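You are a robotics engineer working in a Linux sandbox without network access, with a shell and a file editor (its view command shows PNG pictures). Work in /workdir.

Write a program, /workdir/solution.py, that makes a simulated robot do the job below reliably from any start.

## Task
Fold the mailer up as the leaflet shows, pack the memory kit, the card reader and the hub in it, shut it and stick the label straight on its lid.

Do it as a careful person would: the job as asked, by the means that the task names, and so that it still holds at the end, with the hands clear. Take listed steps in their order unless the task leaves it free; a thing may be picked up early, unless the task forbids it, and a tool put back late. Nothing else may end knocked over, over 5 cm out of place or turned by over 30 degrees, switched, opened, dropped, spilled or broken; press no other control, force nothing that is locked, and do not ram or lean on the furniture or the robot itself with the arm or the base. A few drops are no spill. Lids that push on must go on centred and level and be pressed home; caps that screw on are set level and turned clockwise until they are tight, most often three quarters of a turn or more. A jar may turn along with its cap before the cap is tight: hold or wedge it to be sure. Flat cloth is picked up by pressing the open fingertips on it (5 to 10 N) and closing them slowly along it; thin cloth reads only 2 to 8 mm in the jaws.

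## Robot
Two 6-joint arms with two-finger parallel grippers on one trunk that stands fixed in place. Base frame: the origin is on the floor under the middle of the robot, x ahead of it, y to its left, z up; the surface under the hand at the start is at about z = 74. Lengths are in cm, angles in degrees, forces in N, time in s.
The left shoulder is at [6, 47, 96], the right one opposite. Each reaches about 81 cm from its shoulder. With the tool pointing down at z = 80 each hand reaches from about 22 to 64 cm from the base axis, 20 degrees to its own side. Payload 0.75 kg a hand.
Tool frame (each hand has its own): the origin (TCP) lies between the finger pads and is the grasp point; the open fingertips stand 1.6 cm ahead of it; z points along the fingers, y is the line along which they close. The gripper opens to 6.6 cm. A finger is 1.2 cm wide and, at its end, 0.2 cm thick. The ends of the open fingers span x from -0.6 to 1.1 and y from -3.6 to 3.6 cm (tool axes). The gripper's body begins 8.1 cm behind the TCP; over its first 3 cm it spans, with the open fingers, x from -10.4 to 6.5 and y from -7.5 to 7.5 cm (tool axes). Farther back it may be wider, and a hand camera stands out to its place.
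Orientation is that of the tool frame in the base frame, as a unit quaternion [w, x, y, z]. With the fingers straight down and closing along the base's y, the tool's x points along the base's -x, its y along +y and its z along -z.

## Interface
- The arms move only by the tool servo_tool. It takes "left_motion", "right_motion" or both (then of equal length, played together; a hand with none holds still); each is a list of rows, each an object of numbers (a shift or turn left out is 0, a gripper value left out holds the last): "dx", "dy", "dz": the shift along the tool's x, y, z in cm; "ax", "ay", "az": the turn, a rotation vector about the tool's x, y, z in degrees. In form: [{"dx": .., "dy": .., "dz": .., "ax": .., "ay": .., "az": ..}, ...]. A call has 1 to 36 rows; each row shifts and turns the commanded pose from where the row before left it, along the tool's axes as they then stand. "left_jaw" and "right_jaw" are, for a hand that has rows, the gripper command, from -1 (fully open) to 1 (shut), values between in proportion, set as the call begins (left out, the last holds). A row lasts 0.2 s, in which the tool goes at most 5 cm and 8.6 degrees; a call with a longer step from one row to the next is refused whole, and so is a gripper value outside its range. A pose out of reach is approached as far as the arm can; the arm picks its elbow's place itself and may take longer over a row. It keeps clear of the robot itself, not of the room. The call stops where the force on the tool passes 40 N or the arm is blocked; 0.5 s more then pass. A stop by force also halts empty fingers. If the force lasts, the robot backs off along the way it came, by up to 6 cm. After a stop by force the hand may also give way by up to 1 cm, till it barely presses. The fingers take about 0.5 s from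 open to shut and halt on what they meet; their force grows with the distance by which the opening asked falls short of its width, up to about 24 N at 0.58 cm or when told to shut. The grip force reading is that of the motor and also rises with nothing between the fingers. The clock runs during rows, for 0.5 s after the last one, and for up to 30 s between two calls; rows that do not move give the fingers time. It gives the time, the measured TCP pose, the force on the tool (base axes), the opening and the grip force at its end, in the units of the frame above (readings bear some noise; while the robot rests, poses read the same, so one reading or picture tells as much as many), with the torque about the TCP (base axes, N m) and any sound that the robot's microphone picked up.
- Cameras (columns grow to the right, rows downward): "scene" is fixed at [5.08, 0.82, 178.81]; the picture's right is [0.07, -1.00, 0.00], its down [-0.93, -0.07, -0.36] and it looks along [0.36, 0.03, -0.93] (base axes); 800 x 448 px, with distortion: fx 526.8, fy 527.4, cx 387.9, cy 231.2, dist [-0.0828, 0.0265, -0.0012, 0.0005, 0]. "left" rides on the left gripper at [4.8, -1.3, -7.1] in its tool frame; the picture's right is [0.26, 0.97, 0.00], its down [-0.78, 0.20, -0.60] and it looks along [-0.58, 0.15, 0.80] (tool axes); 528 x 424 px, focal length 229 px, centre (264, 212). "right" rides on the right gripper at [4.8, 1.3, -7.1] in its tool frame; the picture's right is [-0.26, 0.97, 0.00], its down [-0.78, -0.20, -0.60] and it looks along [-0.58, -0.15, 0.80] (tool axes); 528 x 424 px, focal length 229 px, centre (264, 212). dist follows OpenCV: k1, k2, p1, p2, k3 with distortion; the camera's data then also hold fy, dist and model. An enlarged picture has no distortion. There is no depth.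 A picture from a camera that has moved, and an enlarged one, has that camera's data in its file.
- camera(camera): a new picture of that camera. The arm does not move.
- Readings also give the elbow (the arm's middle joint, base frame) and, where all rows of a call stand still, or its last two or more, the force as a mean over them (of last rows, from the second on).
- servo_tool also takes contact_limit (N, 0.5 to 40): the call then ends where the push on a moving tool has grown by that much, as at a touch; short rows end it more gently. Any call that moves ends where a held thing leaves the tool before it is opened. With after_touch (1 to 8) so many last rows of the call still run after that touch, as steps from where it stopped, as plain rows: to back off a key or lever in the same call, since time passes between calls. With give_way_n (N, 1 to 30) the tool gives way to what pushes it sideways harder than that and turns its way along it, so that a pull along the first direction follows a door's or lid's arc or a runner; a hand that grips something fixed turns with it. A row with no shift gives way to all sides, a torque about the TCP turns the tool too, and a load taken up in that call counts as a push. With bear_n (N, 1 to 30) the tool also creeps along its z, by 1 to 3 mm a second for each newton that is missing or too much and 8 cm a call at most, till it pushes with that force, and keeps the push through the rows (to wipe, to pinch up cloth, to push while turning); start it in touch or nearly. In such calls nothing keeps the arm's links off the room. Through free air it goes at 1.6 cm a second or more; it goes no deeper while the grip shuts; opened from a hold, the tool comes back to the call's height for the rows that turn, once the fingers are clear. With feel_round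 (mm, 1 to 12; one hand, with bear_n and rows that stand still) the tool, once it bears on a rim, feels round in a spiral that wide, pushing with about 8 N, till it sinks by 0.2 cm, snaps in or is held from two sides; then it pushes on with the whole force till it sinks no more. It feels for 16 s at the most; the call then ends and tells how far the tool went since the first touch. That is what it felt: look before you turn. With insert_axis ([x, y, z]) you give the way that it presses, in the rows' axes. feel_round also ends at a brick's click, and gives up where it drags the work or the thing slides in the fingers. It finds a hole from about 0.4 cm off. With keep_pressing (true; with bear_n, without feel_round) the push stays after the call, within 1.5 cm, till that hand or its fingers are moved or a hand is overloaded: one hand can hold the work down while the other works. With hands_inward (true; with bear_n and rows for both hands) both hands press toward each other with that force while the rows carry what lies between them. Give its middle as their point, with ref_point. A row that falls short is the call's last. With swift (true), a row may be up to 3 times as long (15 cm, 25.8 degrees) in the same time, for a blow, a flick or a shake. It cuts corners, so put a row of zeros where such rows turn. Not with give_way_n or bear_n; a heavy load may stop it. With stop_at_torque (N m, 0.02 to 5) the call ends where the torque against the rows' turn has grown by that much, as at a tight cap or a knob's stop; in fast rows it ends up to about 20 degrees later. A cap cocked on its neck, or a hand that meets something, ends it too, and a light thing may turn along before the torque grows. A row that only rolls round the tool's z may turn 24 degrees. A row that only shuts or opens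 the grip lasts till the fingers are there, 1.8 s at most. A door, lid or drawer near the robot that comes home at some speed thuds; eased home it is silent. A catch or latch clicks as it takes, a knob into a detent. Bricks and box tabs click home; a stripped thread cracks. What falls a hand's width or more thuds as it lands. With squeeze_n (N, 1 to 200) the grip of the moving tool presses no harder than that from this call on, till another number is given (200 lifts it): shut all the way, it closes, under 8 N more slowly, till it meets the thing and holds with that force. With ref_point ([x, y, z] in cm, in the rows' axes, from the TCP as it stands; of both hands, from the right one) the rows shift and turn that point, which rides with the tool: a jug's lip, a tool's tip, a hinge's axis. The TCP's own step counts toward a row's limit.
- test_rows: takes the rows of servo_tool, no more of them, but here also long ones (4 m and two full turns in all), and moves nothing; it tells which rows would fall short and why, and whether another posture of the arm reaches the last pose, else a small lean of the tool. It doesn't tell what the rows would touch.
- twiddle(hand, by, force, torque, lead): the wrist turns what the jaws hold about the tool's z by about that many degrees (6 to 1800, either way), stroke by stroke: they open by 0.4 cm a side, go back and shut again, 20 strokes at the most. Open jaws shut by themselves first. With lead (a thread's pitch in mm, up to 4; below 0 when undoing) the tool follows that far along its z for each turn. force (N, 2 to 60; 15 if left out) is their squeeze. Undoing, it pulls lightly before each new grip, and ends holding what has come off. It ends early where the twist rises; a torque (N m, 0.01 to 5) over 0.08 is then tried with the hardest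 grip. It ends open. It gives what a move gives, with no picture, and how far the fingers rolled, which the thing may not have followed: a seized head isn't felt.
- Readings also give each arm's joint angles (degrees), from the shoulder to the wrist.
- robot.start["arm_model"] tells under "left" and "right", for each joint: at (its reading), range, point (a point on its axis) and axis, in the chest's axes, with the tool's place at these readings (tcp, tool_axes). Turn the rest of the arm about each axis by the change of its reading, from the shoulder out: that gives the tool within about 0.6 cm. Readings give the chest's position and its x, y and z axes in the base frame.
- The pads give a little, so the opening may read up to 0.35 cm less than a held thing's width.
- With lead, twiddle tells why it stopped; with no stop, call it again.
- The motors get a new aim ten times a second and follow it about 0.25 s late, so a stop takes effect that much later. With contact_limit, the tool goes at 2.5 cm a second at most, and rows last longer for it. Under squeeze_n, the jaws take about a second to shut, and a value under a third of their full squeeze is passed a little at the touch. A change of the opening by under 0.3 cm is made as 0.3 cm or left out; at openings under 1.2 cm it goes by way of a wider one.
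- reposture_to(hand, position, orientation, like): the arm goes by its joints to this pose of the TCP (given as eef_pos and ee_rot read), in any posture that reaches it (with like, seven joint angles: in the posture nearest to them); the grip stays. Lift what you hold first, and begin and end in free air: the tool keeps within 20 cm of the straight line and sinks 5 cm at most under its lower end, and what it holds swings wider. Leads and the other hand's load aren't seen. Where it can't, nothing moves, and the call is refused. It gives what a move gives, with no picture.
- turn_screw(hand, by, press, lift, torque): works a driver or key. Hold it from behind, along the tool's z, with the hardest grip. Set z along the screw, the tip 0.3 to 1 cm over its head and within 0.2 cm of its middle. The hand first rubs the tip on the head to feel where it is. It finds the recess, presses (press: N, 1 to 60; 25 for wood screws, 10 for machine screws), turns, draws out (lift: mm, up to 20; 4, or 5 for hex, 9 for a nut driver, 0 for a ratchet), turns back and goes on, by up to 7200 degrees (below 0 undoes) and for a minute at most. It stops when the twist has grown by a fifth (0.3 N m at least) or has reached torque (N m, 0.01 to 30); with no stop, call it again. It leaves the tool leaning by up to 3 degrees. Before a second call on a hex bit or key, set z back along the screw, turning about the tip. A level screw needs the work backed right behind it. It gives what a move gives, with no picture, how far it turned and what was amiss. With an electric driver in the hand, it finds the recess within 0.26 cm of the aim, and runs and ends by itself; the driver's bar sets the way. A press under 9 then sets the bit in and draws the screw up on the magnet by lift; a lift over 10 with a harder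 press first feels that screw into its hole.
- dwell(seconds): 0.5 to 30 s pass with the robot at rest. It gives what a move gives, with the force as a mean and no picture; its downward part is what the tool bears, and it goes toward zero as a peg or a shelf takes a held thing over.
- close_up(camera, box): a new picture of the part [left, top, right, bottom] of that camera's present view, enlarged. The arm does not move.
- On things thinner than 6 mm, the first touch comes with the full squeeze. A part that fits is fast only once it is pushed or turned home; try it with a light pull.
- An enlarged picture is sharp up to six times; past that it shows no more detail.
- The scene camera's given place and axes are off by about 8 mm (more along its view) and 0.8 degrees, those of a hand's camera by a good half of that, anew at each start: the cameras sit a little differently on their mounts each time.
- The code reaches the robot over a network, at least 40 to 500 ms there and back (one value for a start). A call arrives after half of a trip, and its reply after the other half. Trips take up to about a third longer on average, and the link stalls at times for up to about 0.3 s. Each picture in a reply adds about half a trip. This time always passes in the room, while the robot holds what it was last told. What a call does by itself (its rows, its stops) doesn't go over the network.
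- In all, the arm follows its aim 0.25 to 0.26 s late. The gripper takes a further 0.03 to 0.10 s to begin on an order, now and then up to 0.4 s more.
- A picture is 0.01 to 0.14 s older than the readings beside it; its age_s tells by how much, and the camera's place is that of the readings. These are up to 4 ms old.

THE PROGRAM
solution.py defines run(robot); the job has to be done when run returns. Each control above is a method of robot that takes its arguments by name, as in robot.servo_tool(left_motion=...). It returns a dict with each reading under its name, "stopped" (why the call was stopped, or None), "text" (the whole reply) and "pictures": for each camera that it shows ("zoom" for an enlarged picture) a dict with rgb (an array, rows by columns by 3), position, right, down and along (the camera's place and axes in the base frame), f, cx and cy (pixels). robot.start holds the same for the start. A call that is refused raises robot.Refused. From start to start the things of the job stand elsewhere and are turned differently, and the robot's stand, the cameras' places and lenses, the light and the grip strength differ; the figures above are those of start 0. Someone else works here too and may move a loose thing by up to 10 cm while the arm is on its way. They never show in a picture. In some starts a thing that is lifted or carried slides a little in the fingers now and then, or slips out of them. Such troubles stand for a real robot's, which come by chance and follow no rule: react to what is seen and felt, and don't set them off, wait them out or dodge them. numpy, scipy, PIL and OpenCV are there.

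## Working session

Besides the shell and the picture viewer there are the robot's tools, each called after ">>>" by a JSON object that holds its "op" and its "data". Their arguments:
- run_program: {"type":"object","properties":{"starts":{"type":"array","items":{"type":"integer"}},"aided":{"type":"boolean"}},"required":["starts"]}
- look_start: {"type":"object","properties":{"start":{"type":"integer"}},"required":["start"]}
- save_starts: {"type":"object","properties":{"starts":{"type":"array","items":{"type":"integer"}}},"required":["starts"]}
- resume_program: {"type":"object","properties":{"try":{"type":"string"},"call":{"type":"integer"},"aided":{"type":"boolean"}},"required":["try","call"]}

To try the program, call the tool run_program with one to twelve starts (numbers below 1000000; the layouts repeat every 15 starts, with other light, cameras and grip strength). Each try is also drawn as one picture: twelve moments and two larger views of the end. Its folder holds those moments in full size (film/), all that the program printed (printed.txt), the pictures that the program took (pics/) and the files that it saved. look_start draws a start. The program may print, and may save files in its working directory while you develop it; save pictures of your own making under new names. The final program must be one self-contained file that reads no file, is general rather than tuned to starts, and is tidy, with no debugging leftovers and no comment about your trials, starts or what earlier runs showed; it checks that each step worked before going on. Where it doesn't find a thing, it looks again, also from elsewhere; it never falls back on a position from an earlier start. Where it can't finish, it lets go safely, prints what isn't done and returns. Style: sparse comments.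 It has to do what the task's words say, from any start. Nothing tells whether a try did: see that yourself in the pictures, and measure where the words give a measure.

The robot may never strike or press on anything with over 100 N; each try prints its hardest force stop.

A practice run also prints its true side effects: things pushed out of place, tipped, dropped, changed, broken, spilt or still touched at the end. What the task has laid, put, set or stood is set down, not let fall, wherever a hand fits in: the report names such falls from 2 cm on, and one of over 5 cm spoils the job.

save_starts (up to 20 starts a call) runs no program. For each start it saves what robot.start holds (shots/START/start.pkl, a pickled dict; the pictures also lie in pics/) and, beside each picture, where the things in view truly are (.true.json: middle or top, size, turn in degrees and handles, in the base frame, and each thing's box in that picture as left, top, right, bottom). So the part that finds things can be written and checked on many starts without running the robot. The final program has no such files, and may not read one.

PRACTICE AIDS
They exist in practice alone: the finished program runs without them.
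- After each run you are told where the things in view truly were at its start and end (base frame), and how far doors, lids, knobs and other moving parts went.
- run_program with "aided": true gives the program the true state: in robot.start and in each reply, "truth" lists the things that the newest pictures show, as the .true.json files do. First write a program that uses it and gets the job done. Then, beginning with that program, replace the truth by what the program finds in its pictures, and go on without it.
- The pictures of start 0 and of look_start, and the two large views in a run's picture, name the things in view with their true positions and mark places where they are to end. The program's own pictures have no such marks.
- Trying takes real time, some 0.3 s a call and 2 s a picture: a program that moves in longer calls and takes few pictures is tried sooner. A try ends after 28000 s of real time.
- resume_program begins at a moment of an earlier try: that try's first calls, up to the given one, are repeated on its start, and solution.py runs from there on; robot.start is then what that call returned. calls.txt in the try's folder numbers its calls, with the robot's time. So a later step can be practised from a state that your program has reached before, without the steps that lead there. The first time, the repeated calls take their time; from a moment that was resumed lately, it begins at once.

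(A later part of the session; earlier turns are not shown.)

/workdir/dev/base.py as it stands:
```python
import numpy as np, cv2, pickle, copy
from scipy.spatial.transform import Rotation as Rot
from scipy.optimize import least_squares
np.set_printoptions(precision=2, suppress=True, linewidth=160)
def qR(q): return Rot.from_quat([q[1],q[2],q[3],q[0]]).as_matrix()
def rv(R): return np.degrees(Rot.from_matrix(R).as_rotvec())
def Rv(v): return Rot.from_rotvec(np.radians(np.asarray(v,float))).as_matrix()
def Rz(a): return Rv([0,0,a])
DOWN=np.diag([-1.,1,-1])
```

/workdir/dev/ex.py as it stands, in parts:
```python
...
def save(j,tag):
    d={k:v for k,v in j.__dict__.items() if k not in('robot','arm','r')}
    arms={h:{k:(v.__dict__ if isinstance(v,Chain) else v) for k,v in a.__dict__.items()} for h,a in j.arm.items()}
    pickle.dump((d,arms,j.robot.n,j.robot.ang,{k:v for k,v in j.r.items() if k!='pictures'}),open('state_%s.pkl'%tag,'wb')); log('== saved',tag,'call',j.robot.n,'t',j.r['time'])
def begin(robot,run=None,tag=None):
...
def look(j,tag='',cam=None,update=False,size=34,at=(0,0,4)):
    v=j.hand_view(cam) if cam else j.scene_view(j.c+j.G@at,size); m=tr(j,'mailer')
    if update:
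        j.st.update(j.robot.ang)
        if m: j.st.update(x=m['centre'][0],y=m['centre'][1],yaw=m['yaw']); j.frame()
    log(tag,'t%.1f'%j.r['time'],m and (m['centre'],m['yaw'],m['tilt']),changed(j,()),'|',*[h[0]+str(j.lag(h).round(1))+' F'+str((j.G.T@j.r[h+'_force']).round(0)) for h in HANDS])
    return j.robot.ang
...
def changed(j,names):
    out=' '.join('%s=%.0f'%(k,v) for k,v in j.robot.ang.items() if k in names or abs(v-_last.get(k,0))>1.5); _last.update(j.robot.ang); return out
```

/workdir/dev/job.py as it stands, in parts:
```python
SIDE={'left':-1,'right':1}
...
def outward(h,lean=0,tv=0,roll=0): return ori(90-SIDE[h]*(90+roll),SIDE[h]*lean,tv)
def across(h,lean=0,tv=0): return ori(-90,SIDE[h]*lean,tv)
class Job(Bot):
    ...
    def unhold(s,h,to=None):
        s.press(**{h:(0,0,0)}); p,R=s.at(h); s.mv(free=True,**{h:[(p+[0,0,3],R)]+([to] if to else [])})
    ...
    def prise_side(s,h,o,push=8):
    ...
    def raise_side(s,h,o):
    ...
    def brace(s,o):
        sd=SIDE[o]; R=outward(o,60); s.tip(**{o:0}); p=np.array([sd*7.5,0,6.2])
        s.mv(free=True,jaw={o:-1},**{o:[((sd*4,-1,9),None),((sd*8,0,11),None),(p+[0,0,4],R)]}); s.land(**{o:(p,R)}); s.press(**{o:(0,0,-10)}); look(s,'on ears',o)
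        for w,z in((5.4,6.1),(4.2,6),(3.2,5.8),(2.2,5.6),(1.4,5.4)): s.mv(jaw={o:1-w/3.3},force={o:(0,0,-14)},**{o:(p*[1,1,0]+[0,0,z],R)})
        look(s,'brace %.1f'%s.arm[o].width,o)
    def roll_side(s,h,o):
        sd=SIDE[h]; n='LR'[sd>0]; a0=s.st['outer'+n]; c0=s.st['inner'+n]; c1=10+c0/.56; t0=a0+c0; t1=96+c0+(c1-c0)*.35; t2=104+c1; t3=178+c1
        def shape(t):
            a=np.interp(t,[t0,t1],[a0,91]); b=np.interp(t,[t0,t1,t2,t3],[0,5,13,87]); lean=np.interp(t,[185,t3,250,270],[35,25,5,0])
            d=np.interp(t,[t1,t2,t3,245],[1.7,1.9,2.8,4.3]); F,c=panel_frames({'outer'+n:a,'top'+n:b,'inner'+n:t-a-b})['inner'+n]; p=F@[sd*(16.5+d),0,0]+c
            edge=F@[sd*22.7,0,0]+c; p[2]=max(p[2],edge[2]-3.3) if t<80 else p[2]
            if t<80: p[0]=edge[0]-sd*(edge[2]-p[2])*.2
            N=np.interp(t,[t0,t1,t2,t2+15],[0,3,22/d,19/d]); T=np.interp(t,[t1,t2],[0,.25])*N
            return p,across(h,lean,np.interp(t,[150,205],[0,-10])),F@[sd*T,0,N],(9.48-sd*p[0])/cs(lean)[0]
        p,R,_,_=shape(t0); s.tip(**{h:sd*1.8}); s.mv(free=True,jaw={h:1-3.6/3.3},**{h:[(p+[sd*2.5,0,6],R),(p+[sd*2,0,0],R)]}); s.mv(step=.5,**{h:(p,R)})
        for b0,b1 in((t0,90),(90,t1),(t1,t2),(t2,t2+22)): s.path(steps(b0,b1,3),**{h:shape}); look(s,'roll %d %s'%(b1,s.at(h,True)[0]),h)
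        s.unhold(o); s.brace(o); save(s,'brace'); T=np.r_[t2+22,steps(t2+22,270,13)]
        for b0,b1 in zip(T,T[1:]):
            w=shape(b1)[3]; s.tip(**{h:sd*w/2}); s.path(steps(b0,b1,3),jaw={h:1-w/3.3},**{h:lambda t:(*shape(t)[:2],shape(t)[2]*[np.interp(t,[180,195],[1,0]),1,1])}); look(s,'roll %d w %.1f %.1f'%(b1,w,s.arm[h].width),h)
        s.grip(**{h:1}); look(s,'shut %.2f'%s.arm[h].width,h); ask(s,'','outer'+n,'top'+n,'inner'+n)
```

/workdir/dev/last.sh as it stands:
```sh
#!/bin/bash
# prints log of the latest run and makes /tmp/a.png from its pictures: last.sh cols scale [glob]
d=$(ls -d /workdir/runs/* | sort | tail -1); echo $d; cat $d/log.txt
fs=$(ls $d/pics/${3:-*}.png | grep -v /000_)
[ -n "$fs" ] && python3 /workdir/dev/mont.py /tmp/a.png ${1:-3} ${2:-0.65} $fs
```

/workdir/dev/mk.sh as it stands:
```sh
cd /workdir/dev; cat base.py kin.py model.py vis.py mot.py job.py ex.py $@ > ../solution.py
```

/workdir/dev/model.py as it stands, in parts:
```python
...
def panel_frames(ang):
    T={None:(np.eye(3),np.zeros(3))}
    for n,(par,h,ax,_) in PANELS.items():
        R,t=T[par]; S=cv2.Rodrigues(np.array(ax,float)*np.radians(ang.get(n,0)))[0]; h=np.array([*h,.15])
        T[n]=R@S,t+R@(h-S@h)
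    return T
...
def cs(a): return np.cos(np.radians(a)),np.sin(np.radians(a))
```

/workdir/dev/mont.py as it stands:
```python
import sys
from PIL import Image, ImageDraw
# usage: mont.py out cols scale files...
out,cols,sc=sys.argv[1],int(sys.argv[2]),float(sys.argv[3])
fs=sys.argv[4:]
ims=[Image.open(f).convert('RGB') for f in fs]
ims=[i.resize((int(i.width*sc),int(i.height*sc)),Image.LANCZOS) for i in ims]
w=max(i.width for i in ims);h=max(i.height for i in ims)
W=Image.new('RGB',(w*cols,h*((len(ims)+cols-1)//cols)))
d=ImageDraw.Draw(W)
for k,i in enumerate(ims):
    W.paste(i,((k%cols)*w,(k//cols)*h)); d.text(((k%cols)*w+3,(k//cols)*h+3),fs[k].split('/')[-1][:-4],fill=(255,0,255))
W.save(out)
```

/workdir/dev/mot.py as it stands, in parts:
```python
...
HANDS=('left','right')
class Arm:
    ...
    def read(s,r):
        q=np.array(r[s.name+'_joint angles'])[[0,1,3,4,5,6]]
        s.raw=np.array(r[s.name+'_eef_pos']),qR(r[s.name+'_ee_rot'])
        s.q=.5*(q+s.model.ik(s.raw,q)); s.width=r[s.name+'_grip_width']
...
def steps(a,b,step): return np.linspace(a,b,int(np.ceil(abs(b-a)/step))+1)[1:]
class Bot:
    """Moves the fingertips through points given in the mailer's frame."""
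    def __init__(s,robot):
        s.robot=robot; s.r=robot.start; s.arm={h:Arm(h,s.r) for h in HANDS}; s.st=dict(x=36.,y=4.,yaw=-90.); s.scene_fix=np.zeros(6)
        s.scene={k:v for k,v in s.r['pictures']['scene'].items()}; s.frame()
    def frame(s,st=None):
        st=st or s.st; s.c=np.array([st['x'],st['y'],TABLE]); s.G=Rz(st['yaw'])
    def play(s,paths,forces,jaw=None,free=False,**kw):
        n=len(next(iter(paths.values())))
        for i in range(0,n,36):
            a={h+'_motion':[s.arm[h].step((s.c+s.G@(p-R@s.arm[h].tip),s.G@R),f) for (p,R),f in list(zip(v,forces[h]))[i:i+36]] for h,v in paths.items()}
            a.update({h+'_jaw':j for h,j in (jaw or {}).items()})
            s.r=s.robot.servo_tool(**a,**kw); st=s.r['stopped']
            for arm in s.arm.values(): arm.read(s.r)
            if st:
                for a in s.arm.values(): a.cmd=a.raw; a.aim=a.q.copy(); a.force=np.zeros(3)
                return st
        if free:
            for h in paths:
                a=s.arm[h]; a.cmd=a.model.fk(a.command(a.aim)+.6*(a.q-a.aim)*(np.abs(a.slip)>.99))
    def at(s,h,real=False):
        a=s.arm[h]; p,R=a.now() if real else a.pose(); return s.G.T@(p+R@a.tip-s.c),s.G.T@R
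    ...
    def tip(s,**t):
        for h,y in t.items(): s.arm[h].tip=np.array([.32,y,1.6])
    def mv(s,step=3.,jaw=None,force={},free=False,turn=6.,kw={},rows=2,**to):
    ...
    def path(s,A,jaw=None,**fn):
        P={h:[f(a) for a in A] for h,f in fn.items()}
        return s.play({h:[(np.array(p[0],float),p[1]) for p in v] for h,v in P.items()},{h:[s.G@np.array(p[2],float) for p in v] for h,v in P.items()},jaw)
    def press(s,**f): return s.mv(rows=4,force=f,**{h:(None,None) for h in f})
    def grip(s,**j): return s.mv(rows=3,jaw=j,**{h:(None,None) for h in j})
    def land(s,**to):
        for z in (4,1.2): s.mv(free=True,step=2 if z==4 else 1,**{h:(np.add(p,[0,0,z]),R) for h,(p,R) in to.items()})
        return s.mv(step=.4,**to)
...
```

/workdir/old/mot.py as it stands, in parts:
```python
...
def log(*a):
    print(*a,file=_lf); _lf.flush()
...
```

```bash
cd /workdir; cat dev/vis.py dev/kin.py dev/plan.py dev/dbg.py; cat runs/043_start3/log.txt; ls runs/043_start3 runs/043_start3/pics
```

```text
class View:
    """A picture with its camera; fix = turn (deg) about pivot and shift (cm) that correct the camera's place."""
    def __init__(s,pic,pivot=None,sd=(.8,.8)):
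        s.pic=pic; s.rgb=pic['rgb']; s.pos0=np.array(pic['position'],float)
        u,_,vt=np.linalg.svd(np.array([pic['right'],pic['down'],pic['along']],float).T); s.R0=u@vt
        s.pivot=s.pos0 if pivot is None else np.array(pivot); s.fix=np.zeros(6); s.sd=np.repeat(sd,3)
        im=cv2.GaussianBlur(s.rgb.astype(np.float32),(0,0),.8); L=np.log(im+8)
        s.im=im; s.red=L[...,0]-L[...,1]; s.blue=L[...,2]-L[...,1]; s.diff=im[...,0]-im[...,1]
        ramp=lambda x,a,b:np.clip((x-a)/(b-a),0,1)
        lit=ramp(im[...,1],28,42)
        s.card=ramp(s.red,0,.05)*ramp(s.red,.45,.35)*ramp(s.blue,-.04,-.09)*ramp(s.blue,-.65,-.5)*lit
        s.mat=ramp(s.red,-.02,-.07)*ramp(s.red,-.6,-.45)*ramp(s.blue,.12,.05)*lit
    def place(s,fix=None):
        fix=s.fix if fix is None else fix; S=cv2.Rodrigues(np.radians(fix[:3]))[0]
        return s.pivot+S@(s.pos0-s.pivot)+fix[3:],S@s.R0
    def local(s,P,fix=None):
        p,R=s.place(fix); return (P-p)@R
    def pixel(s,Q):
        c=s.pic; z=np.maximum(Q[...,2],.5); x,y=Q[...,0]/z,Q[...,1]/z
        if 'dist' in c:
            k1,k2,p1,p2,k3=c['dist']; r=np.minimum(x*x+y*y,1.5); k=1+r*(k1+r*(k2+r*k3))
            x,y=x*k+2*p1*x*y+p2*(r+2*x*x),y*k+p1*(r+2*y*y)+2*p2*x*y
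        return np.stack([c['cx']-.5+c['f']*x,c['cy']-.5+c.get('fy',c['f'])*y],-1)
    def project(s,P,fix=None): return s.pixel(s.local(P,fix))
    def sample(s,im,px):
        px=np.asarray(px,np.float32); q=px.reshape(len(px),-1,2)
        return cv2.remap(im,q[...,0],q[...,1],cv2.INTER_LINEAR).reshape(px.shape[:-1]+im.shape[2:])
    def fill(s,mask,P,value=1):
        Q=s.local(P); near=Q[:,2]<1
        if near.all(): return
        if near.any():
            a,b=Q[near][:,None],Q[~near][None]
            Q=np.vstack([Q[~near],(a+(b-a)*((1-a[...,2])/(b[...,2]-a[...,2]))[...,None]).reshape(-1,3)])
        cv2.fillConvexPoly(mask,cv2.convexHull(np.int32(np.round(s.pixel(Q)*8))),value,shift=3)
NAMES=list(PANELS)
def _edges():
    out=[]
    for i,n in enumerate(NAMES):
        A=np.array(PANELS[n][3],float)
        for a,b in zip(A,np.roll(A,-1,0)):
            L=np.linalg.norm(b-a); k=max(1,int(L/.45)); t=(b-a)/L; o=np.array([t[1],-t[0]]); o*=np.sign(o@(a-A.mean(0)))
            out+=[(i,*(a+(b-a)*(j+.5)/k),*t,*o) for j in range(k)]
    out=np.array(out); u,v=np.abs(out[:,1]),out[:,2]
    return out[~((u>22.6)&(np.abs(np.abs(v)-2.8)<1.2)|(v<-11.7)&(u<1.3))]
EDGES=_edges()
def mailer_frames(st):
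    G=Rz(st['yaw']); c=np.array([st['x'],st['y'],TABLE]); T=panel_frames(st)
    return np.array([G@T[n][0] for n in NAMES]),np.array([G@T[n][1]+c for n in NAMES])
TABLE=74.
def mailer_mask(view,st):
    mask=np.zeros(view.rgb.shape[:2],np.uint8)
    for n,R,t in zip(NAMES,*mailer_frames(st)):
        view.fill(mask,np.array([(u,v,w) for u,v in PANELS[n][3] for w in(0,.3)])@R.T+t)
    return mask
def outline(view,st):
    R,t=mailer_frames(st); i=EDGES[:,0].astype(int); z=np.zeros((len(i),1))
    world=lambda p:np.einsum('nij,nj->ni',R[i],p)+t[i]
    p=np.hstack([EDGES[:,1:3],z+.15]); Q=view.local(world(p)); px=view.pixel(Q)
    d=view.project(world(p+.1*np.hstack([EDGES[:,3:5],z])))-px
    n=np.c_[d[:,1],-d[:,0]]/(np.linalg.norm(d,axis=1)[:,None]+1e-9)
    n*=np.sign(((view.project(world(p+.1*np.hstack([EDGES[:,5:7],z])))-px)*n).sum(1)+1e-9)[:,None]
    p[:,2]+=.15*np.sign(((view.project(world(p+[0,0,.1]))-px)*n).sum(1)); px=view.project(world(p))
    mask=mailer_mask(view,st).astype(np.float32); h,w=mask.shape
    ok=(Q[:,2]>2)&(px>3).all(1)&(px<[w-4,h-4]).all(1)&(view.sample(mask,px[:,None]+n[:,None]*np.array([2,3.5])[:,None]).max(1)<.3)
    return i[ok],p[ok],px[ok],n[ok],Q[ok,2]/view.pic['f']
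def find_edges(view,px,n,reach):
    k=np.arange(-reach-4,reach+5.); line=px[:,None]+n[:,None]*k[:,None]
    card,mat,diff=(view.sample(im,line) for im in(view.card,view.mat,view.diff))
    j=np.arange(4,len(k)-4)
    score=np.minimum((card[:,j-2]+card[:,j-3])/2,(mat[:,j+2]+mat[:,j+3])/2)
    best=((score>.6)*((diff[:,j-1]-diff[:,j+1])+30)/(1+(k[j]/reach)**2*2)).argmax(1); r=np.arange(len(px))
    w=best[:,None]+4+np.arange(-2,3); g=np.maximum(diff[r[:,None],w-1]-diff[r[:,None],w+1],0)**2+1e-6
    return (g*k[w]).sum(1)/g.sum(1),score[r,best]>.6
def fit_mailer(views,st,sd,reaches=(24,16,10,6,4,3)):
    """Fits the entries of st named in sd, and the views' fixes, to the card's outline against the mat."""
    keys=list(sd); st={**dict.fromkeys(keys,0.),**st}; m=len(keys)
    x0=np.r_[[st[k] for k in keys],np.concatenate([v.fix for v in views])]; x=x0.copy()
    prior=np.r_[[sd[k] for k in keys],np.concatenate([v.sd for v in views])]
    state=lambda x:{**st,**dict(zip(keys,x))}
    for reach in reaches:
        found=[]; total=0
        for v in views:
            i,p,px,n,size=outline(v,state(x)); total+=len(i)
            d,ok=find_edges(v,px,n,reach) if len(i) else (np.zeros(0),np.zeros(0,bool))
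            found.append((i[ok],p[ok],(px+n*d[:,None])[ok],n[ok],np.hypot(.5,.04/size[ok])))
        def residual(x):
            R,t=mailer_frames(state(x))
            return np.concatenate([((v.project(np.einsum('nij,nj->ni',R[i],p)+t[i],x[m+6*k:m+6*k+6])-px)*n).sum(1)/s for k,(v,(i,p,px,n,s)) in enumerate(zip(views,found))])
        r=residual(x); J=np.array([(residual(x+e)-r)/.01 for e in np.eye(len(x))*.01]).T; dx=np.zeros(len(x))
        for _ in range(6):
            w=1/(1+((r+J@dx)/(reach/2.5))**2)/(reach/3)**2/4
            H=J.T@(J*w[:,None])+np.diag(prior**-2.); dx=-np.linalg.solve(H,J.T@(w*r)+(x-x0)/prior**2)
        x+=dx
        for k,v in enumerate(views): v.fix=x[m+6*k:m+6*k+6].copy()
    err=np.sqrt(np.diag(np.linalg.inv(H))); r=residual(x)
    return state(x),dict(zip(keys,err),hits=int((np.abs(r)<2).sum()),of=total,rms=np.sqrt(np.mean(np.minimum(r*r,9))) if len(r) else 9,cam=err[m:],found=found)
FINGER=np.array([[1.59,1.56,-2],[.81,.04,1.68],[-.17,0,1.6],[-1.42,.33,-2]])
def finger_outline(width):
    out=[]
    for side in(1,-1):
        for a,b,n,t0,t1 in zip(FINGER,FINGER[1:],(16,5,16),(0,.15,0),(1,.9,1)):
            out+=[[*((a+(b-a)*t+[0,width/2,0])*[1,side,1]),*((b-a)*[1,side,1]),side] for t in t0+(t1-t0)*(np.arange(n)+.5)/n]
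    return np.array(out)
MOUNT_SD=np.repeat([.4,.5],3)
def fit_mount(view,grey,eye,width):
    """How the hand camera sits on the gripper, from the open fingers' dark outline; returns the fix and its residual function."""
    S=finger_outline(width); x=np.zeros(6); r=np.arange(len(S))
    proj=lambda x,P:view.pixel((P-eye[0]-x[3:])@Rv(x[:3])@eye[1])
    for reach in(44,36,30,20,12,8,5,3):
        px=proj(x,S[:,:3]); t=proj(x,S[:,:3]+.01*S[:,3:6])-px; n=np.c_[-t[:,1],t[:,0]]*S[:,6:]; n/=np.linalg.norm(n,axis=1)[:,None]
        k=np.arange(-reach-4,reach+5.); g=view.sample(grey,px[:,None]+n[:,None]*k[:,None]); j=np.arange(4,len(k)-4)
        step=(g[:,j+2]-g[:,j-2])*(g[:,j-3]<75)*(g[:,j+3]>85); best=(step/(1+(k[j]/reach)**2)).argmax(1)
        w=best[:,None]+4+np.arange(-2,3); e=np.maximum(g[r[:,None],w+1]-g[r[:,None],w-1],0)**2+1e-6
        ok=step[r,best]>35; px=px+n*((e*k[w]).sum(1)/e.sum(1))[:,None]
        res=lambda x,ok=ok,px=px,n=n:((proj(x,S[ok,:3])-px[ok])*n[ok]).sum(1)/.7
        x=least_squares(lambda x:np.r_[res(x),x/MOUNT_SD],x,loss='soft_l1',f_scale=reach/3,max_nfev=8).x
    return x,res
def search_mailer(views,st,span,turn,step=1.):
    """Best place for the mailer on a grid about st, by card inside its outline and mat outside."""
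    c=np.array([st['x'],st['y'],TABLE]); R,t=mailer_frames(st); probes=[]
    for v in views:
        i,p,px,n,_=outline(v,st); k=slice(None,None,max(1,len(i)//90))
        if not len(i): continue
        P=(np.einsum('nij,nj->ni',R[i],p)+t[i])[k]; d=n[k]@v.place()[1][:,:2].T*.7*step
        probes.append((v,v.card-v.mat,np.vstack([P-d,P+d])-c,np.repeat([1.,-1],len(P))))
    g=np.arange(-span,span+.01,step); shifts=np.array([(x,y,0) for x in g for y in g]); best=(-1e9,0,0)
    for a in np.arange(-turn,turn+.01,3*step):
        score=sum(v.sample(im,v.project((P@Rz(a).T+c)[None]+shifts[:,None]))@sg for v,im,P,sg in probes)
        best=max(best,(score.max(),a,score.argmax()))
    return {**st,'x':st['x']+shifts[best[2],0],'y':st['y']+shifts[best[2],1],'yaw':st['yaw']+best[1]},best[0]/sum(len(p[3]) for p in probes)
class Chain:
    """Forward and inverse kinematics of one arm, joint angles in degrees."""
    def __init__(s, model, chest):
        keep=[0,1,3,4,5,6]
        s.at=np.array(model['at'])[keep]; s.range=np.array(model['range'])[keep]
        s.point=np.array(model['point'])[keep]+chest
        s.axis=np.array(model['axis'])[keep]; s.axis/=np.linalg.norm(s.axis,axis=1)[:,None]
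        s.tcp=np.array(model['tcp'])+chest
        u,_,vt=np.linalg.svd(np.array(model['tool_axes']).T); s.R=u@vt
    def frames(s,q):
        R=np.eye(3); t=np.zeros(3); pts=[]; axs=[]
        for a,p,d in zip(s.axis,s.point,np.radians(q-s.at)):
            pts.append(R@p+t); axs.append(R@a)
            S=cv2.Rodrigues(a*d)[0]; t=t+R@(p-S@p); R=R@S
        return R@s.tcp+t,R@s.R,np.array(pts),np.array(axs)
    def fk(s,q): return s.frames(q)[:2]
    def jac(s,q):
        p,R,pts,axs=s.frames(q)
        return np.vstack([np.cross(axs,p-pts).T*np.pi/180,axs.T])
    def ik(s,pose,q):
        q=np.array(q,float)
        for _ in range(30):
            p,R,pts,axs=s.frames(q)
            e=np.r_[pose[0]-p,rv(pose[1]@R.T)]
            if np.abs(e).max()<1e-3: break
            J=np.vstack([np.cross(axs,p-pts).T*np.pi/180,axs.T])
            d=np.linalg.solve(J.T@J+1e-5*np.eye(6),J.T@e)
            q=np.clip(q+d*min(1,20/np.abs(d).max()),s.range[:,0]+2,s.range[:,1]-2)
        return q
# offline pose checks
import sys; sys.path.insert(0,'/workdir/dev')
for f in ('base','kin','model'): exec(open(f'/workdir/dev/{f}.py').read())
from scipy.spatial import cKDTree
ST=pickle.load(open('/workdir/shots/3/start.pkl','rb'))
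CH={h:Chain(ST['arm_model'][h],np.array(ST['chest position'])) for h in('left','right')}
def check(ang,c=(36,4),yaw=-90,lim=1.5,**hands):
    # hands: left=(tcp in mailer frame, R, width)
    W={}; s=''
    for h,(p,R,w) in hands.items():
        parts={k:v@R.T+p for k,v in hand_parts(h,w).items()}; W[h]=np.vstack(list(parts.values()))
        G=Rz(yaw); pb=G@p+[*c,74]; q=CH[h].ik((pb,G@R),CH[h].at); e=np.linalg.norm(CH[h].fk(q)[0]-pb)
        s+=f' {h[0]}: q{q.round(0)}'+(f' SHORT {e:.1f}' if e>.05 else '')
        for k,v in parts.items():
            s+=''.join(f' {k}/{n} {d:.1f}' for n,d in panel_distance(v,ang).items() if d<(lim if k[0]!='f' else .3))
            B=v@G.T+[*c,74]; d=np.maximum(B[:,0]-19,B[:,2]-84).min()
            if d<lim: s+=f' {k}/platform {d:.1f}'
            if k[0]!='f' and v[:,2].min()<3: s+=f' {k}/table {v[:,2].min():.1f}'
    if len(W)>1: s+=' hands %.1f'%cKDTree(W['left']).query(W['right'])[0].min()
    return s
SIDE={'left':-1,'right':1}
def outward(h,lean=0,tv=0,roll=0): return ori(90-SIDE[h]*(90+roll),SIDE[h]*lean,tv)
T=lambda p,R,w=0,y=0:(np.array(p)-R@[.32,y,1.6],R,w)
def across(h,lean=0,tv=0,az=90): return ori(az,SIDE[h]*lean,tv)
import sys
for f in ('base','kin','model','vis'): exec(open(f'/workdir/dev/{f}.py').read())
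def draw(v,st,sc=1):
    im=cv2.resize(v.rgb,None,fx=sc,fy=sc); i,p,px,n,_=outline(v,st)
    for q in px: cv2.circle(im,tuple(np.int32(((q+.5)*sc-.5)*8)),6,(255,0,255),-1,cv2.LINE_AA,3)
    return im
def show(ims,cols,sc=1):
    h=max(i.shape[0] for i in ims); w=max(i.shape[1] for i in ims)
    ims=[np.pad(i,((0,h-i.shape[0]),(0,w-i.shape[1]),(0,0))) for i in ims]; ims+=[ims[0]*0]*(-len(ims)%cols)
    cv2.imwrite('/tmp/a.png',cv2.resize(np.vstack([np.hstack(ims[i:i+cols]) for i in range(0,len(ims),cols)]),None,fx=sc,fy=sc,interpolation=cv2.INTER_AREA)[...,::-1])
def runlog(n):
    import glob; return pickle.load(open(glob.glob('/workdir/runs/%s*/log.pkl'%n)[0],'rb'))
touch t383.4 ([38.4, 4.5, 74.1], -90.0, 0)  | l[-0.6  0.   0. ] F[-19. -10.   6.] r[-0.1 -0.  -0.1] F[ 5.  2. 22.]
side 36 [-22.06   0.22   3.19] t386.8 ([38.4, 4.4, 74.1], -91.0, 0) innerL=17 topL=13 | l[-0.9  0.2 -0. ] F[-16.  -2.   1.] r[-0.   0.  -0.1] F[ 4.  3. 23.]
side 40 [-21.81   0.21   3.58] t388.4 ([38.4, 4.4, 74.1], -91.0, 0) innerL=21 | l[-0.9  0.2  0. ] F[-17.  -3.   3.] r[-0.   0.  -0.1] F[ 3.  2. 22.]
side 44 [-21.59   0.26   3.93] t389.9 ([38.4, 4.4, 74.1], -91.0, 0) innerL=26 | l[-0.9  0.3  0.1] F[-16.  -5.   6.] r[-0.   0.  -0.1] F[ 5.  2. 22.]
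side 48 [-21.24   0.28   4.3 ] t391.4 ([38.4, 4.4, 74.1], -91.0, 0) innerL=34 topL=9 | l[-0.9  0.3  0.2] F[-16.  -5.   5.] r[-0.   0.  -0.1] F[ 5.  2. 22.]
rest t393.3 ([38.4, 4.4, 74.1], -91.0, 0) innerL=14 topL=-0 | l[ 0.1 -0.  -0.1] F[ 4.  6. -3.] r[-0.  -0.  -0.1] F[ 2. -0. 20.]
== saved s1 call 295 t 393.3
outer 10 t401.2 ([38.4, 4.4, 74.1], -91.0, 0) innerL=36 topL=12 outerL=7 | l[0.4 0.3 0.1] F[-2.  2. -4.] r[-0.  -0.  -0.1] F[ 1.  0. 21.]
outer 25 t403.7 ([38.4, 4.4, 74.1], -91.0, 0) outerL=23 | l[0.6 0.  0.1] F[-1.  1. -4.] r[-0.  -0.  -0.1] F[ 1.  1. 21.]
outer 70 t408.4 ([38.4, 4.4, 74.1], -91.0, 0) innerL=28 topL=8 outerL=72 earFL=83 earBL=83 front=74 back=74 | l[ 0.3 -0.   0.1] F[-7. -7.  0.] r[-0.  -0.  -0.1] F[-0.  1. 21.]
rest t411.9 ([38.4, 4.4, 74.1], -91.0, 0) innerL=17 topL=1 outerL=33 earFL=71 earBL=77 | l[ 0.   0.2 -0. ] F[ 0.  0. -4.] r[-0.  -0.  -0.1] F[ 1.  1. 20.]
== saved s2 call 308 t 411.9
roll 90 [-12.29   0.16   8.61] t420.0 ([38.4, 4.4, 74.1], -91.0, 0) innerL=21 topL=4 outerL=68 earFL=81 earBL=81 front=72 back=72 | l[0.1 0.2 0.2] F[-4. -3. -1.] r[-0.  -0.  -0.1] F[-0.  1. 21.]
roll 121 [-8.21 -0.06  8.78] t423.4 ([38.4, 4.4, 74.1], -91.0, 0) innerL=26 topL=8 outerL=93 earFL=98 earBL=98 | l[ 0.2 -0.1 -0.1] F[-6. -5.  1.] r[-0.  -0.  -0.1] F[-1.  1. 20.]
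roll 144 [-7.14 -0.2   8.37] t426.1 ([38.4, 4.4, 74.1], -91.0, 0) innerL=34 topL=14 outerL=96 earFL=110 earBL=109 | l[ 0.5 -0.2 -0.2] F[-10.  -3.   5.] r[-0.  -0.  -0.1] F[-0.  0. 19.]
roll 166 [-7.05 -0.13  8.32] t428.8 ([38.4, 4.4, 74.1], -91.0, 0) innerL=19 topL=28 earFL=108 earBL=107 | l[-0.3 -0.1  0.5] F[-16.  -6.  25.] r[ 0.   0.  -0.1] F[ 3. -0. 20.]
on ears t442.3 ([38.0, 4.2, 74.1], -89.0, 0) innerL=38 topL=43 earBR=77 back=67 | l[ 0.4 -0.8 -0.6] F[-2.  1.  4.] r[-0.2  0.2  0.2] F[ 3. -4. 15.]
brace 1.2 t449.0 ([38.0, 4.2, 74.1], -89.0, 0) innerL=36 topL=54 outerL=90 earFL=90 earBL=90 front=84 earFR=79 earBR=74 back=88 | l[ 0.3 -0.9 -0.8] F[-2. -0.  6.] r[ 0.   0.2 -0.1] F[ 4. -5. 18.]
== saved brace call 332 t 449.0
roll 179 w 3.8 3.6 t451.1 ([38.0, 4.2, 74.1], -89.0, 0) topL=68 | l[ 0.  -0.8 -0.7] F[-3. -0.  8.] r[ 0.1  0.2 -0.1] F[ 4. -4. 17.]
roll 192 w 3.9 4.0 t453.2 ([38.0, 4.2, 74.1], -89.0, 0) topL=84 | l[-0.2 -0.7 -0.9] F[-2. -4.  4.] r[ 0.   0.2 -0.1] F[ 4. -5. 17.]
roll 205 w 3.8 3.9 t455.4 ([38.0, 4.2, 74.1], -89.0, 0) innerL=32 topL=90 | l[ 0.  -0.3 -0.6] F[-3. -3.  3.] r[ 0.   0.2 -0.1] F[ 3. -4. 17.]
roll 218 w 3.5 3.5 t457.6 ([38.0, 4.2, 74.1], -89.0, 0) innerL=42 topL=92 outerL=88 | l[-0.1 -0.2 -0.5] F[-4. -5.  4.] r[ 0.   0.2 -0.1] F[ 4. -4. 17.]
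roll 231 w 3.4 3.3 t459.9 ([38.0, 4.2, 74.1], -89.0, 0) innerL=51 | l[-0.1 -0.1 -0.3] F[-5. -4.  5.] r[ 0.   0.2 -0.1] F[ 3. -4. 17.]
roll 244 w 2.9 2.8 t462.0 ([38.0, 4.2, 74.1], -89.0, 0) innerL=62 | l[-0.1  0.1  0. ] F[-6. -4.  6.] r[ 0.   0.2 -0.1] F[ 3. -3. 17.]
roll 257 w 2.0 2.1 t464.1 ([38.0, 4.1, 74.1], -89.0, 0) innerL=70 | l[0.1 0.2 0.1] F[-5. -3.  3.] r[ 0.   0.2 -0.1] F[ 3. -3. 17.]
roll 270 w 1.1 2.0 t466.2 ([38.0, 4.1, 74.2], -89.0, 0) innerL=72 topL=92 | l[0.5 0.2 0.3] F[-5. -4.  3.] r[ 0.   0.2 -0.1] F[ 3. -4. 17.]
shut 2.02 t467.9 ([38.0, 4.2, 74.2], -89.0, 0) lid=-36 | l[0.5 0.2 0.3] F[-3. -2.  4.] r[ 0.   0.2 -0.1] F[ 3. -2. 17.]
 t467.9 ([38.0, 4.2, 74.2], -89.0, 0) innerL=74 topL=90 outerL=89 | l[0.5 0.2 0.3] F[-3. -2.  4.] r[ 0.   0.2 -0.1] F[ 3. -2. 17.]
== saved s3 call 353 t 467.9
open t471.3 ([38.0, 4.2, 74.1], -89.0, 0) topL=88 | l[0.6 0.2 0.3] F[ 2.  2. -1.] r[ 0.   0.2 -0.1] F[ 3. -4. 17.]
open t473.2 ([38.0, 4.2, 74.1], -89.0, 0) innerL=60 topL=81 | l[0.5 0.2 0.3] F[-0. -0.  0.] r[ 0.   0.2 -0.1] F[ 3. -2. 16.]
runs/043_start3:
calls.txt
film
film.png
log.txt
pics
printed.txt
solution.py
state_brace.pkl
state_s1.pkl
state_s2.pkl
state_s3.pkl

runs/043_start3/pics:
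323_zoom.json
323_zoom.png
334_left.json
334_left.png
336_left.json
336_left.png
339_left.json
339_left.png
341_left.json
341_left.png
343_left.json
343_left.png
345_left.json
345_left.png
351_left.json
351_left.png
353_left.json
353_left.png
356_left.json
356_left.png
359_left.json
359_left.png
363_left.json
363_left.png
365_left.json
365_left.png
367_left.json
367_left.png
369_left.json
369_left.png
378_right.json
378_right.png
384_right.json
384_right.png
386_left.json
386_left.png
388_left.json
388_left.png
391_left.json
391_left.png
393_left.json
393_left.png
395_left.json
395_left.png
397_left.json
397_left.png
399_left.json
399_left.png
401_left.json
401_left.png
403_left.json
403_left.png
404_zoom.json
404_zoom.png
405_zoom.json
405_zoom.png
406_zoom.json
406_zoom.png
408_left.json
408_left.png
410_left.json
410_left.png
```

```bash
cd /workdir
python3 dev/mont.py /tmp/a.png 2 0.8 runs/043_start3/pics/{403_left,404_zoom,405_zoom,406_zoom}.png
```

```text
(no output)
```

View /tmp/a.png

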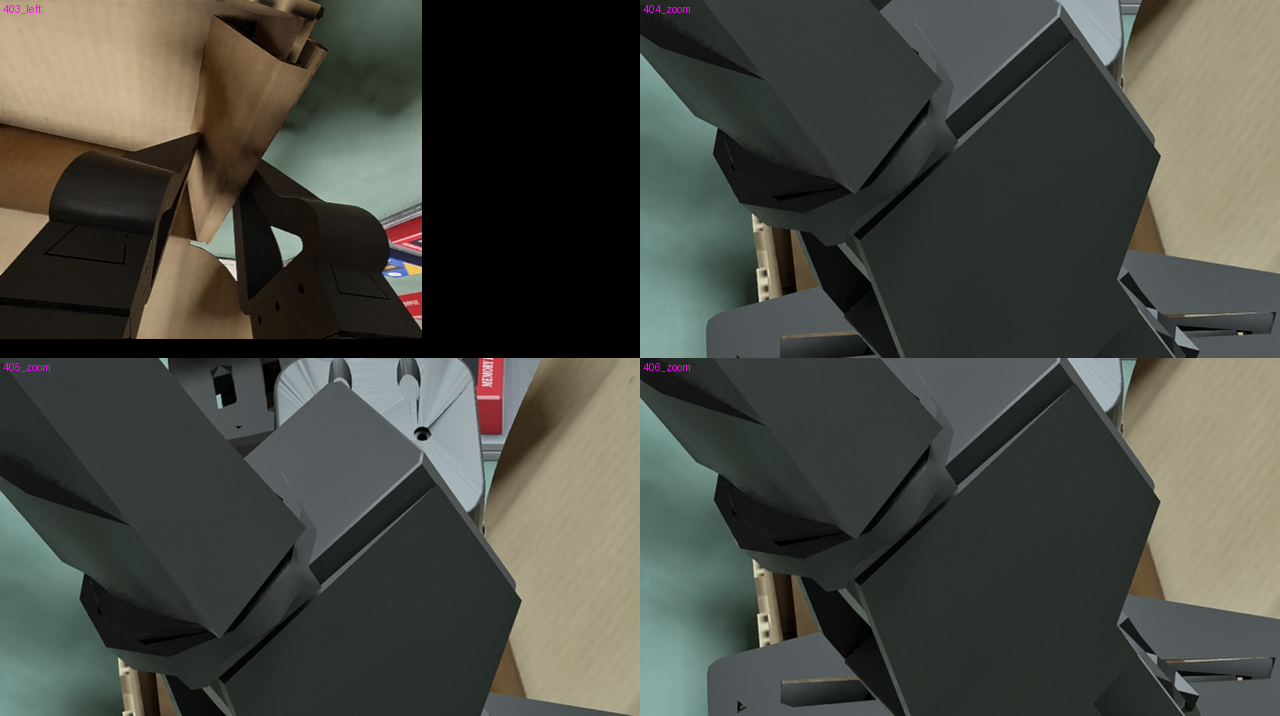

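```bash
cd /workdir; cat > dev/e16.py <<'E'
def run(robot):
    j=s=begin(robot,'043','brace'); changed(j,()); h,o='left','right'; sd=-1; n='L'
    def shape(t):
        b=np.interp(t,[166,218],[35,87]); lean=np.interp(t,[185,218,240,270],[35,20,0,4])
        d=np.interp(t,[166,218,240],[2.2,2.8,4.6]); F,c=panel_frames({'outer'+n:91,'top'+n:b,'inner'+n:t-91-b})['inner'+n]; p=F@[sd*(16.5+d),0,0]+c
        N=np.interp(t,[225,245],[19,0])/d
        if t>240: p[2]=shape(240)[0][2]
        return p,across(h,lean,np.interp(t,[150,205],[0,-10])),F@[sd*.25*N,0,N]*[np.interp(t,[180,195],[1,0]),1,1],(9.48-sd*p[0])/cs(lean)[0]
    T=[166,179,192,205,218,229,240,250,260,270]
    for b0,b1 in zip(T,T[1:]):
        w=shape(b1)[3]; s.tip(**{h:sd*w/2}); s.path(steps(b0,b1,3),jaw={h:1-w/3.3},**{h:shape})
        if b1>200: look(s,'roll %d w %.1f %.1f %s'%(b1,w,s.arm[h].width,s.at(h,True)[0]),h)
    s.grip(**{h:1}); look(s,'shut %.2f'%s.arm[h].width,h); save(s,'shut')
    p,R=s.at(h); s.tip(left=0); p=s.at(h)[0]
    s.mv(**{h:(p+[0,0,.4],across(h,12,-10))}); look(s,'up %.2f'%s.arm[h].width,h)
    s.mv(force={h:(0,0,-10)},**{h:(p+[0,0,-.4],across(h,0,-10))}); look(s,'down %.2f'%s.arm[h].width,h)
    s.mv(force={h:(0,0,-20)},**{h:(p+[0,0,-1],across(h,-4,-10))}); look(s,'down %.2f'%s.arm[h].width,h); look(s,'',o); save(s,'down')
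    s.press(left=(0,0,0)); j.grip(left=.3); look(j,'open','left'); j.grip(left=-1); look(j,'open','left')
E
sh dev/mk.sh e16.py
```

```text
(no output)
```

>>> {"op": "resume_program", "data": {"try": "runs/043_start3", "call": 332, "aided": true}}

```text
start 3: the program ran to its end; ended at 482 s after 30 calls; force stops 1, the hardest at 40 N; side effects: post mailer right back ear is still touched; picture: runs/044_start3/film.png
truly, at the start (base frame, cm): mailer middle [35.4, 11.3, 74.1], turned -87.0 degrees; memory kit middle [45.4, 42.0, 75.2], turned 82.0 degrees; mailer inside top [35.8, 11.3, 74.3], turned -87.0 degrees; card reader middle [52.9, 40.9, 75.2], turned 82.0 degrees; hub middle [60.5, 39.9, 75.2], turned 82.0 degrees; label middle [32.9, -32.3, 81.5], turned -95.0 degrees; mailer right outer wall middle [35.9, -1.3, 74.1], turned to -0.0 degrees (shut 90.0, open 0.0); mailer right wall top middle [36.1, -4.8, 74.1], turned to 0.0 degrees (shut 90.0, open 0.0); mailer right inner wall middle [36.2, -8.4, 74.1], turned to 0.0 degrees (shut 90.0, open 0.0); mailer right front ear middle [27.4, -0.4, 74.1], turned to -0.0 degrees (shut 90.0, open 0.0); mailer right back ear middle [44.4, 0.3, 74.1], turned to 0.0 degrees (shut 90.0, open 0.0); mailer left inner wall middle [34.5, 31.0, 74.1], turned to 0.0 degrees (shut 90.0, open 0.0); mailer left wall top middle [34.6, 27.5, 74.1], turned to 0.0 degrees (shut 90.0, open 0.0); order tray middle [52.9, 40.9, 74.4], turned 82.0 degrees; mailer left back ear middle [43.3, 23.1, 74.1], turned to 0.0 degrees (shut 90.0, open 0.0); mailer front wall middle [26.7, 10.9, 74.1], turned to 0.0 degrees (shut 90.0, open 0.0)
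truly, at the end (base frame, cm): mailer middle [38.2, 4.6, 74.1], turned -90.0 degrees; memory kit middle [45.4, 42.0, 75.2], turned 82.0 degrees; mailer inside top [38.6, 4.5, 74.3], turned -90.0 degrees; card reader middle [52.9, 40.9, 75.2], turned 82.0 degrees; hub middle [60.5, 39.9, 75.2], turned 82.0 degrees; label middle [32.9, -32.3, 81.5], turned -95.0 degrees; mailer left inner wall middle [38.2, 13.2, 77.6], turned to 99.1 degrees (shut 90.0, open 0.0); mailer left outer wall middle [38.2, 13.9, 77.4], turned to 89.7 degrees (shut 90.0, open 0.0); mailer left wall top middle [38.2, 13.6, 80.7], turned to 80.2 degrees (shut 90.0, open 0.0); mailer left back ear middle [41.2, 13.5, 77.2], turned to 89.5 degrees (shut 90.0, open 0.0); mailer left front ear middle [35.1, 13.6, 77.3], turned to 89.5 degrees (shut 90.0, open 0.0); mailer right back ear middle [41.2, -5.3, 77.2], turned to 70.0 degrees (shut 90.0, open 0.0); mailer right front ear middle [34.9, -5.1, 77.3], turned to 74.1 degrees (shut 90.0, open 0.0); mailer right outer wall middle [38.1, -8.0, 74.2], turned to 0.3 degrees (shut 90.0, open 0.0); mailer right wall top middle [38.1, -11.6, 74.2], turned to 0.2 degrees (shut 90.0, open 0.0); mailer right lid wing middle [46.4, -6.1, 85.0], turned to 0.0 degrees (shut 90.0, open 0.0)
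truly, parts that move: mailer right outer wall turns from 90 (shut) to 0 (open) degrees: -0 at the start, -0 to 0.4 on the way, 0.3 at the end; mailer right wall top turns from 90 (shut) to 0 (open) degrees: 0 at the start, 0 to 0.2 on the way, 0.2 at the end; mailer right inner wall turns from 90 (shut) to 0 (open) degrees: 0 at the start, 0 to 0 on the way, 0 at the end; mailer right front ear turns from 90 (shut) to 0 (open) degrees: -0 at the start, -0 to 82.1 on the way, 74.1 at the end; mailer right back ear turns from 90 (shut) to 0 (open) degrees: 0 at the start, 0 to 77.1 on the way, 70 at the end; mailer left inner wall turns from 90 (shut) to 0 (open) degrees: 0 at the start, 0 to 110.6 on the way, 99.1 at the end; mailer left wall top turns from 90 (shut) to 0 (open) degrees: 0 at the start, -0.5 to 93.7 on the way, 80.2 at the end; mailer left back ear turns from 90 (shut) to 0 (open) degrees: 0 at the start, 0 to 111.2 on the way, 89.5 at the end
```

```bash
cd /workdir; dev/last.sh 4 0.6
```

```text
/workdir/runs/044_start3
roll 205 w 3.7 3.8 [-6.17 -0.34  5.25] t454.6 ([38.0, 4.2, 74.1], -89.0, 0) innerL=34 topL=90 | l[-0.1 -0.3 -0.6] F[-3. -3. -0.] r[ 0.1  0.2 -0.1] F[ 3. -5. 18.]
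roll 218 w 3.4 3.4 [-6.43 -0.18  4.61] t456.8 ([38.0, 4.2, 74.1], -90.0, 0) innerL=43 topL=93 outerL=88 | l[-0.2 -0.2 -0.5] F[-5. -4.  4.] r[ 0.   0.2 -0.1] F[ 5. -3. 17.]
roll 229 w 3.5 3.4 [-6.13 -0.06  3.77] t458.7 ([38.0, 4.2, 74.1], -90.0, 0) innerL=48 | l[-0.1 -0.1 -0.2] F[-6. -5.  4.] r[ 0.1  0.2 -0.2] F[ 4. -3. 17.]
roll 240 w 3.4 3.4 [-6.14  0.23  3.02] t460.7 ([38.0, 4.2, 74.1], -90.0, 0) innerL=54 back=90 lid=-36 | l[-0.   0.2  0.2] F[-7. -5.  5.] r[ 0.1  0.2 -0.2] F[ 3. -3. 17.]
roll 250 w 2.6 2.8 [-6.84  0.25  2.88] t463.1 ([38.1, 4.1, 74.1], -90.0, 0) innerL=63 | l[0.  0.3 0.1] F[ 7.  6. -4.] r[ 0.1  0.3 -0.2] F[ 3. -3. 18.]
roll 260 w 1.9 2.0 [-7.44  0.2   2.9 ] t465.5 ([38.1, 4.1, 74.1], -90.0, 0) innerL=75 topL=89 | l[0.2 0.2 0.1] F[7. 6. 0.] r[ 0.1  0.3 -0.1] F[ 3. -4. 16.]
roll 270 w 1.1 1.6 [-8.03  0.1   2.99] t467.5 ([38.1, 4.1, 74.2], -90.0, 0) innerL=90 topL=79 | l[0.4 0.1 0.2] F[ 8.  6. -0.] r[ 0.   0.3 -0.1] F[ 2. -2. 17.]
shut 1.59 t469.3 ([38.1, 4.1, 74.2], -90.0, 0)  | l[0.4 0.1 0.3] F[7. 6. 0.] r[ 0.   0.3 -0.1] F[ 3. -3. 16.]
== saved shut call 350 t 469.3
up 1.24 t471.3 ([38.1, 4.4, 74.1], -90.0, 0) innerL=111 topL=65 earFR=76 earBR=72 | l[-0.1  0.2 -0.2] F[10.  9. -5.] r[-0.   0.1 -0.1] F[ 3. -3. 15.]
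  !! 353 473.5 ['heard: click, click']
down 0.85 t473.5 ([38.0, 4.6, 74.1], -90.0, 0) innerL=100 topL=80 earFR=74 earBR=69 lid=-33 | l[-0.5  0.2  0.5] F[-12. -10.  23.] r[-0.   0.1 -0.2] F[ 2. -2. 15.]
  !! 355 475.3 ['stopped in row 2 (left hand): the force on the tool passed its limit at 40 N (the readings are from after the stop); the commanded pose is now the measured one']
down 0.87 t475.3 ([38.1, 4.6, 74.1], -90.0, 0)  | l[0. 0. 0.] F[4. 3. 2.] r[0. 0. 0.] F[1. 0. 1.]
 t475.3 ([38.1, 4.6, 74.1], -90.0, 0)  | l[0. 0. 0.] F[4. 3. 2.] r[0. 0. 0.] F[1. 0. 1.]
== saved down call 357 t 475.3
open t479.5 ([38.2, 4.6, 74.1], -90.0, 0) front=88 | l[0.1 0.1 0.1] F[ 1.  2. -1.] r[-0.  0.  0.] F[ 0.  1. -0.]
open t481.4 ([38.2, 4.6, 74.1], -90.0, 0)  | l[0.  0.1 0.1] F[ 2.  1. -1.] r[-0. -0.  0.] F[0. 0. 1.]
```

```bash
cd /workdir
python3 - <<'E'
import re
s=open('dev/job.py').read()
i=s.index('    def roll_side')
s=s[:i]+'''    def steady(s,o):
        sd=SIDE[o]; R=outward(o,55); s.tip(**{o:0}); p=np.array([sd*8.2,0,6.6])
        s.mv(free=True,jaw={o:-.5},**{o:[((sd*4,-1,9),None),((sd*8,0,11),None),(p+[0,0,4],R)]}); s.land(**{o:(p,R)}); s.press(**{o:(0,0,-13)}); look(s,'steady',o)
    def roll_side(s,h,o,first):
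        sd=SIDE[h]; n='LR'[sd>0]; a0=s.st['outer'+n]; c0=s.st['inner'+n]; c1=10+c0/.56; t0=a0+c0; t1=96+c0+(c1-c0)*.35; t2=104+c1; t3=178+c1
        def shape(t):
            a=np.interp(t,[t0,t1],[a0,91]); b=np.interp(t,[t0,t1,t2,t3],[0,5,13,87]); lean=np.interp(t,[185,t3,240,270],[35,20,0,4])
            d=np.interp(t,[t1,t2,t3,240],[1.7,1.9,2.8,4.6]); F,c=panel_frames({'outer'+n:a,'top'+n:b,'inner'+n:t-a-b})['inner'+n]; p=F@[sd*(16.5+d),0,0]+c
            edge=F@[sd*22.7,0,0]+c
            if t<80: p[2]=max(p[2],edge[2]-3.3); p[0]=edge[0]-sd*(edge[2]-p[2])*.2
            if t>240: p[2]=shape(240)[0][2]
            N=np.interp(t,[t0,t1,t2,t2+15,225,245],[0,3,22/d,19/d,19/d,0]); T=np.interp(t,[t1,t2],[0,.25])*N
            return p,across(h,lean,np.interp(t,[150,205],[0,-10])),F@[sd*T,0,N]*[np.interp(t,[180,195],[1,0]),1,1],(9.48-sd*p[0])/cs(lean)[0]
        p,R,_,_=shape(t0); s.tip(**{h:sd*1.8}); s.mv(free=True,jaw={h:1-3.6/3.3},**{h:[(p+[sd*2.5,0,6],R),(p+[sd*2,0,0],R)]}); s.mv(step=.5,**{h:(p,R)})
        for b0,b1 in((t0,90),(90,t1),(t1,t2),(t2,t2+12)): s.path(steps(b0,b1,3),**{h:shape}); look(s,'roll %d %s'%(b1,s.at(h,True)[0]),h)
        s.unhold(o); s.brace(o) if first else s.steady(o); save(s,'brace'+n); T=np.r_[t2+12,steps(t2+12,218,13),229,240,250,260,270]
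        for b0,b1 in zip(T,T[1:]):
            w=shape(b1)[3]; s.tip(**{h:sd*w/2}); s.path(steps(b0,b1,3),jaw={h:1-w/3.3},**{h:shape}); look(s,'roll %d w %.1f %.1f'%(b1,w,s.arm[h].width),h)
        s.grip(**{h:1}); s.tip(**{h:0}); p=s.at(h)[0]; s.clicks=0
        for lift in(.4,.5,.7):
            s.mv(force={h:(0,0,0)},**{h:(p+[0,0,lift],across(h,8+10*lift,-10))}); look(s,'up %.2f'%s.arm[h].width,h)
            s.mv(force={h:(0,0,-10)},**{h:(p+[0,0,-.4],across(h,0,-10))}); look(s,'down %.2f'%s.arm[h].width,h)
            if s.clicks>1: break
        s.press(left=(0,0,0),right=(0,0,0)); s.grip(**{h:0,o:-1}); s.mv(free=True,**{k:(s.at(k)[0]+[0,0,8],None) for k in HANDS})
        s.mv(free=True,jaw=dict(left=-1,right=-1),**{k:((SIDE[k]*16,0,14),outward(k,20)) for k in HANDS}); look(s,'done',h); look(s,'',o,update=True)
'''
open('dev/job.py','w').write(s)
s=open('dev/mot.py').read()
s=s.replace("st=s.r['stopped']\n","st=s.r['stopped']; s.clicks+=s.r['text'].count('click')\n").replace('''    """Moves the fingertips through points given in the mailer's frame."""\n''','''    """Moves the fingertips through points given in the mailer's frame."""\n    clicks=0\n''')
open('dev/mot.py','w').write(s)
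E
cat > dev/e16.py <<'E'
def run(robot):
    j=s=begin(robot,'044','down'); changed(j,()); log([k for k in s.r])
    s.grip(left=0,right=-1); s.mv(free=True,**{k:(s.at(k)[0]+[0,0,8],None) for k in HANDS})
    s.mv(free=True,jaw=dict(left=-1,right=-1),**{k:((SIDE[k]*16,0,14),outward(k,20)) for k in HANDS}); look(s,'done','left'); look(s,'','right',update=True); look(s,'',update=True); save(s,'left')
    j.prise_side('right','left'); save(j,'s1')
    if j.st['innerR']<5: return
    j.raise_side('right','left'); save(j,'s2')
    if j.st['outerR']<15: return
    j.roll_side('right','left',False); look(s,'',update=True); save(j,'box')
E
sh dev/mk.sh e16.py
```

```text
(no output)
```

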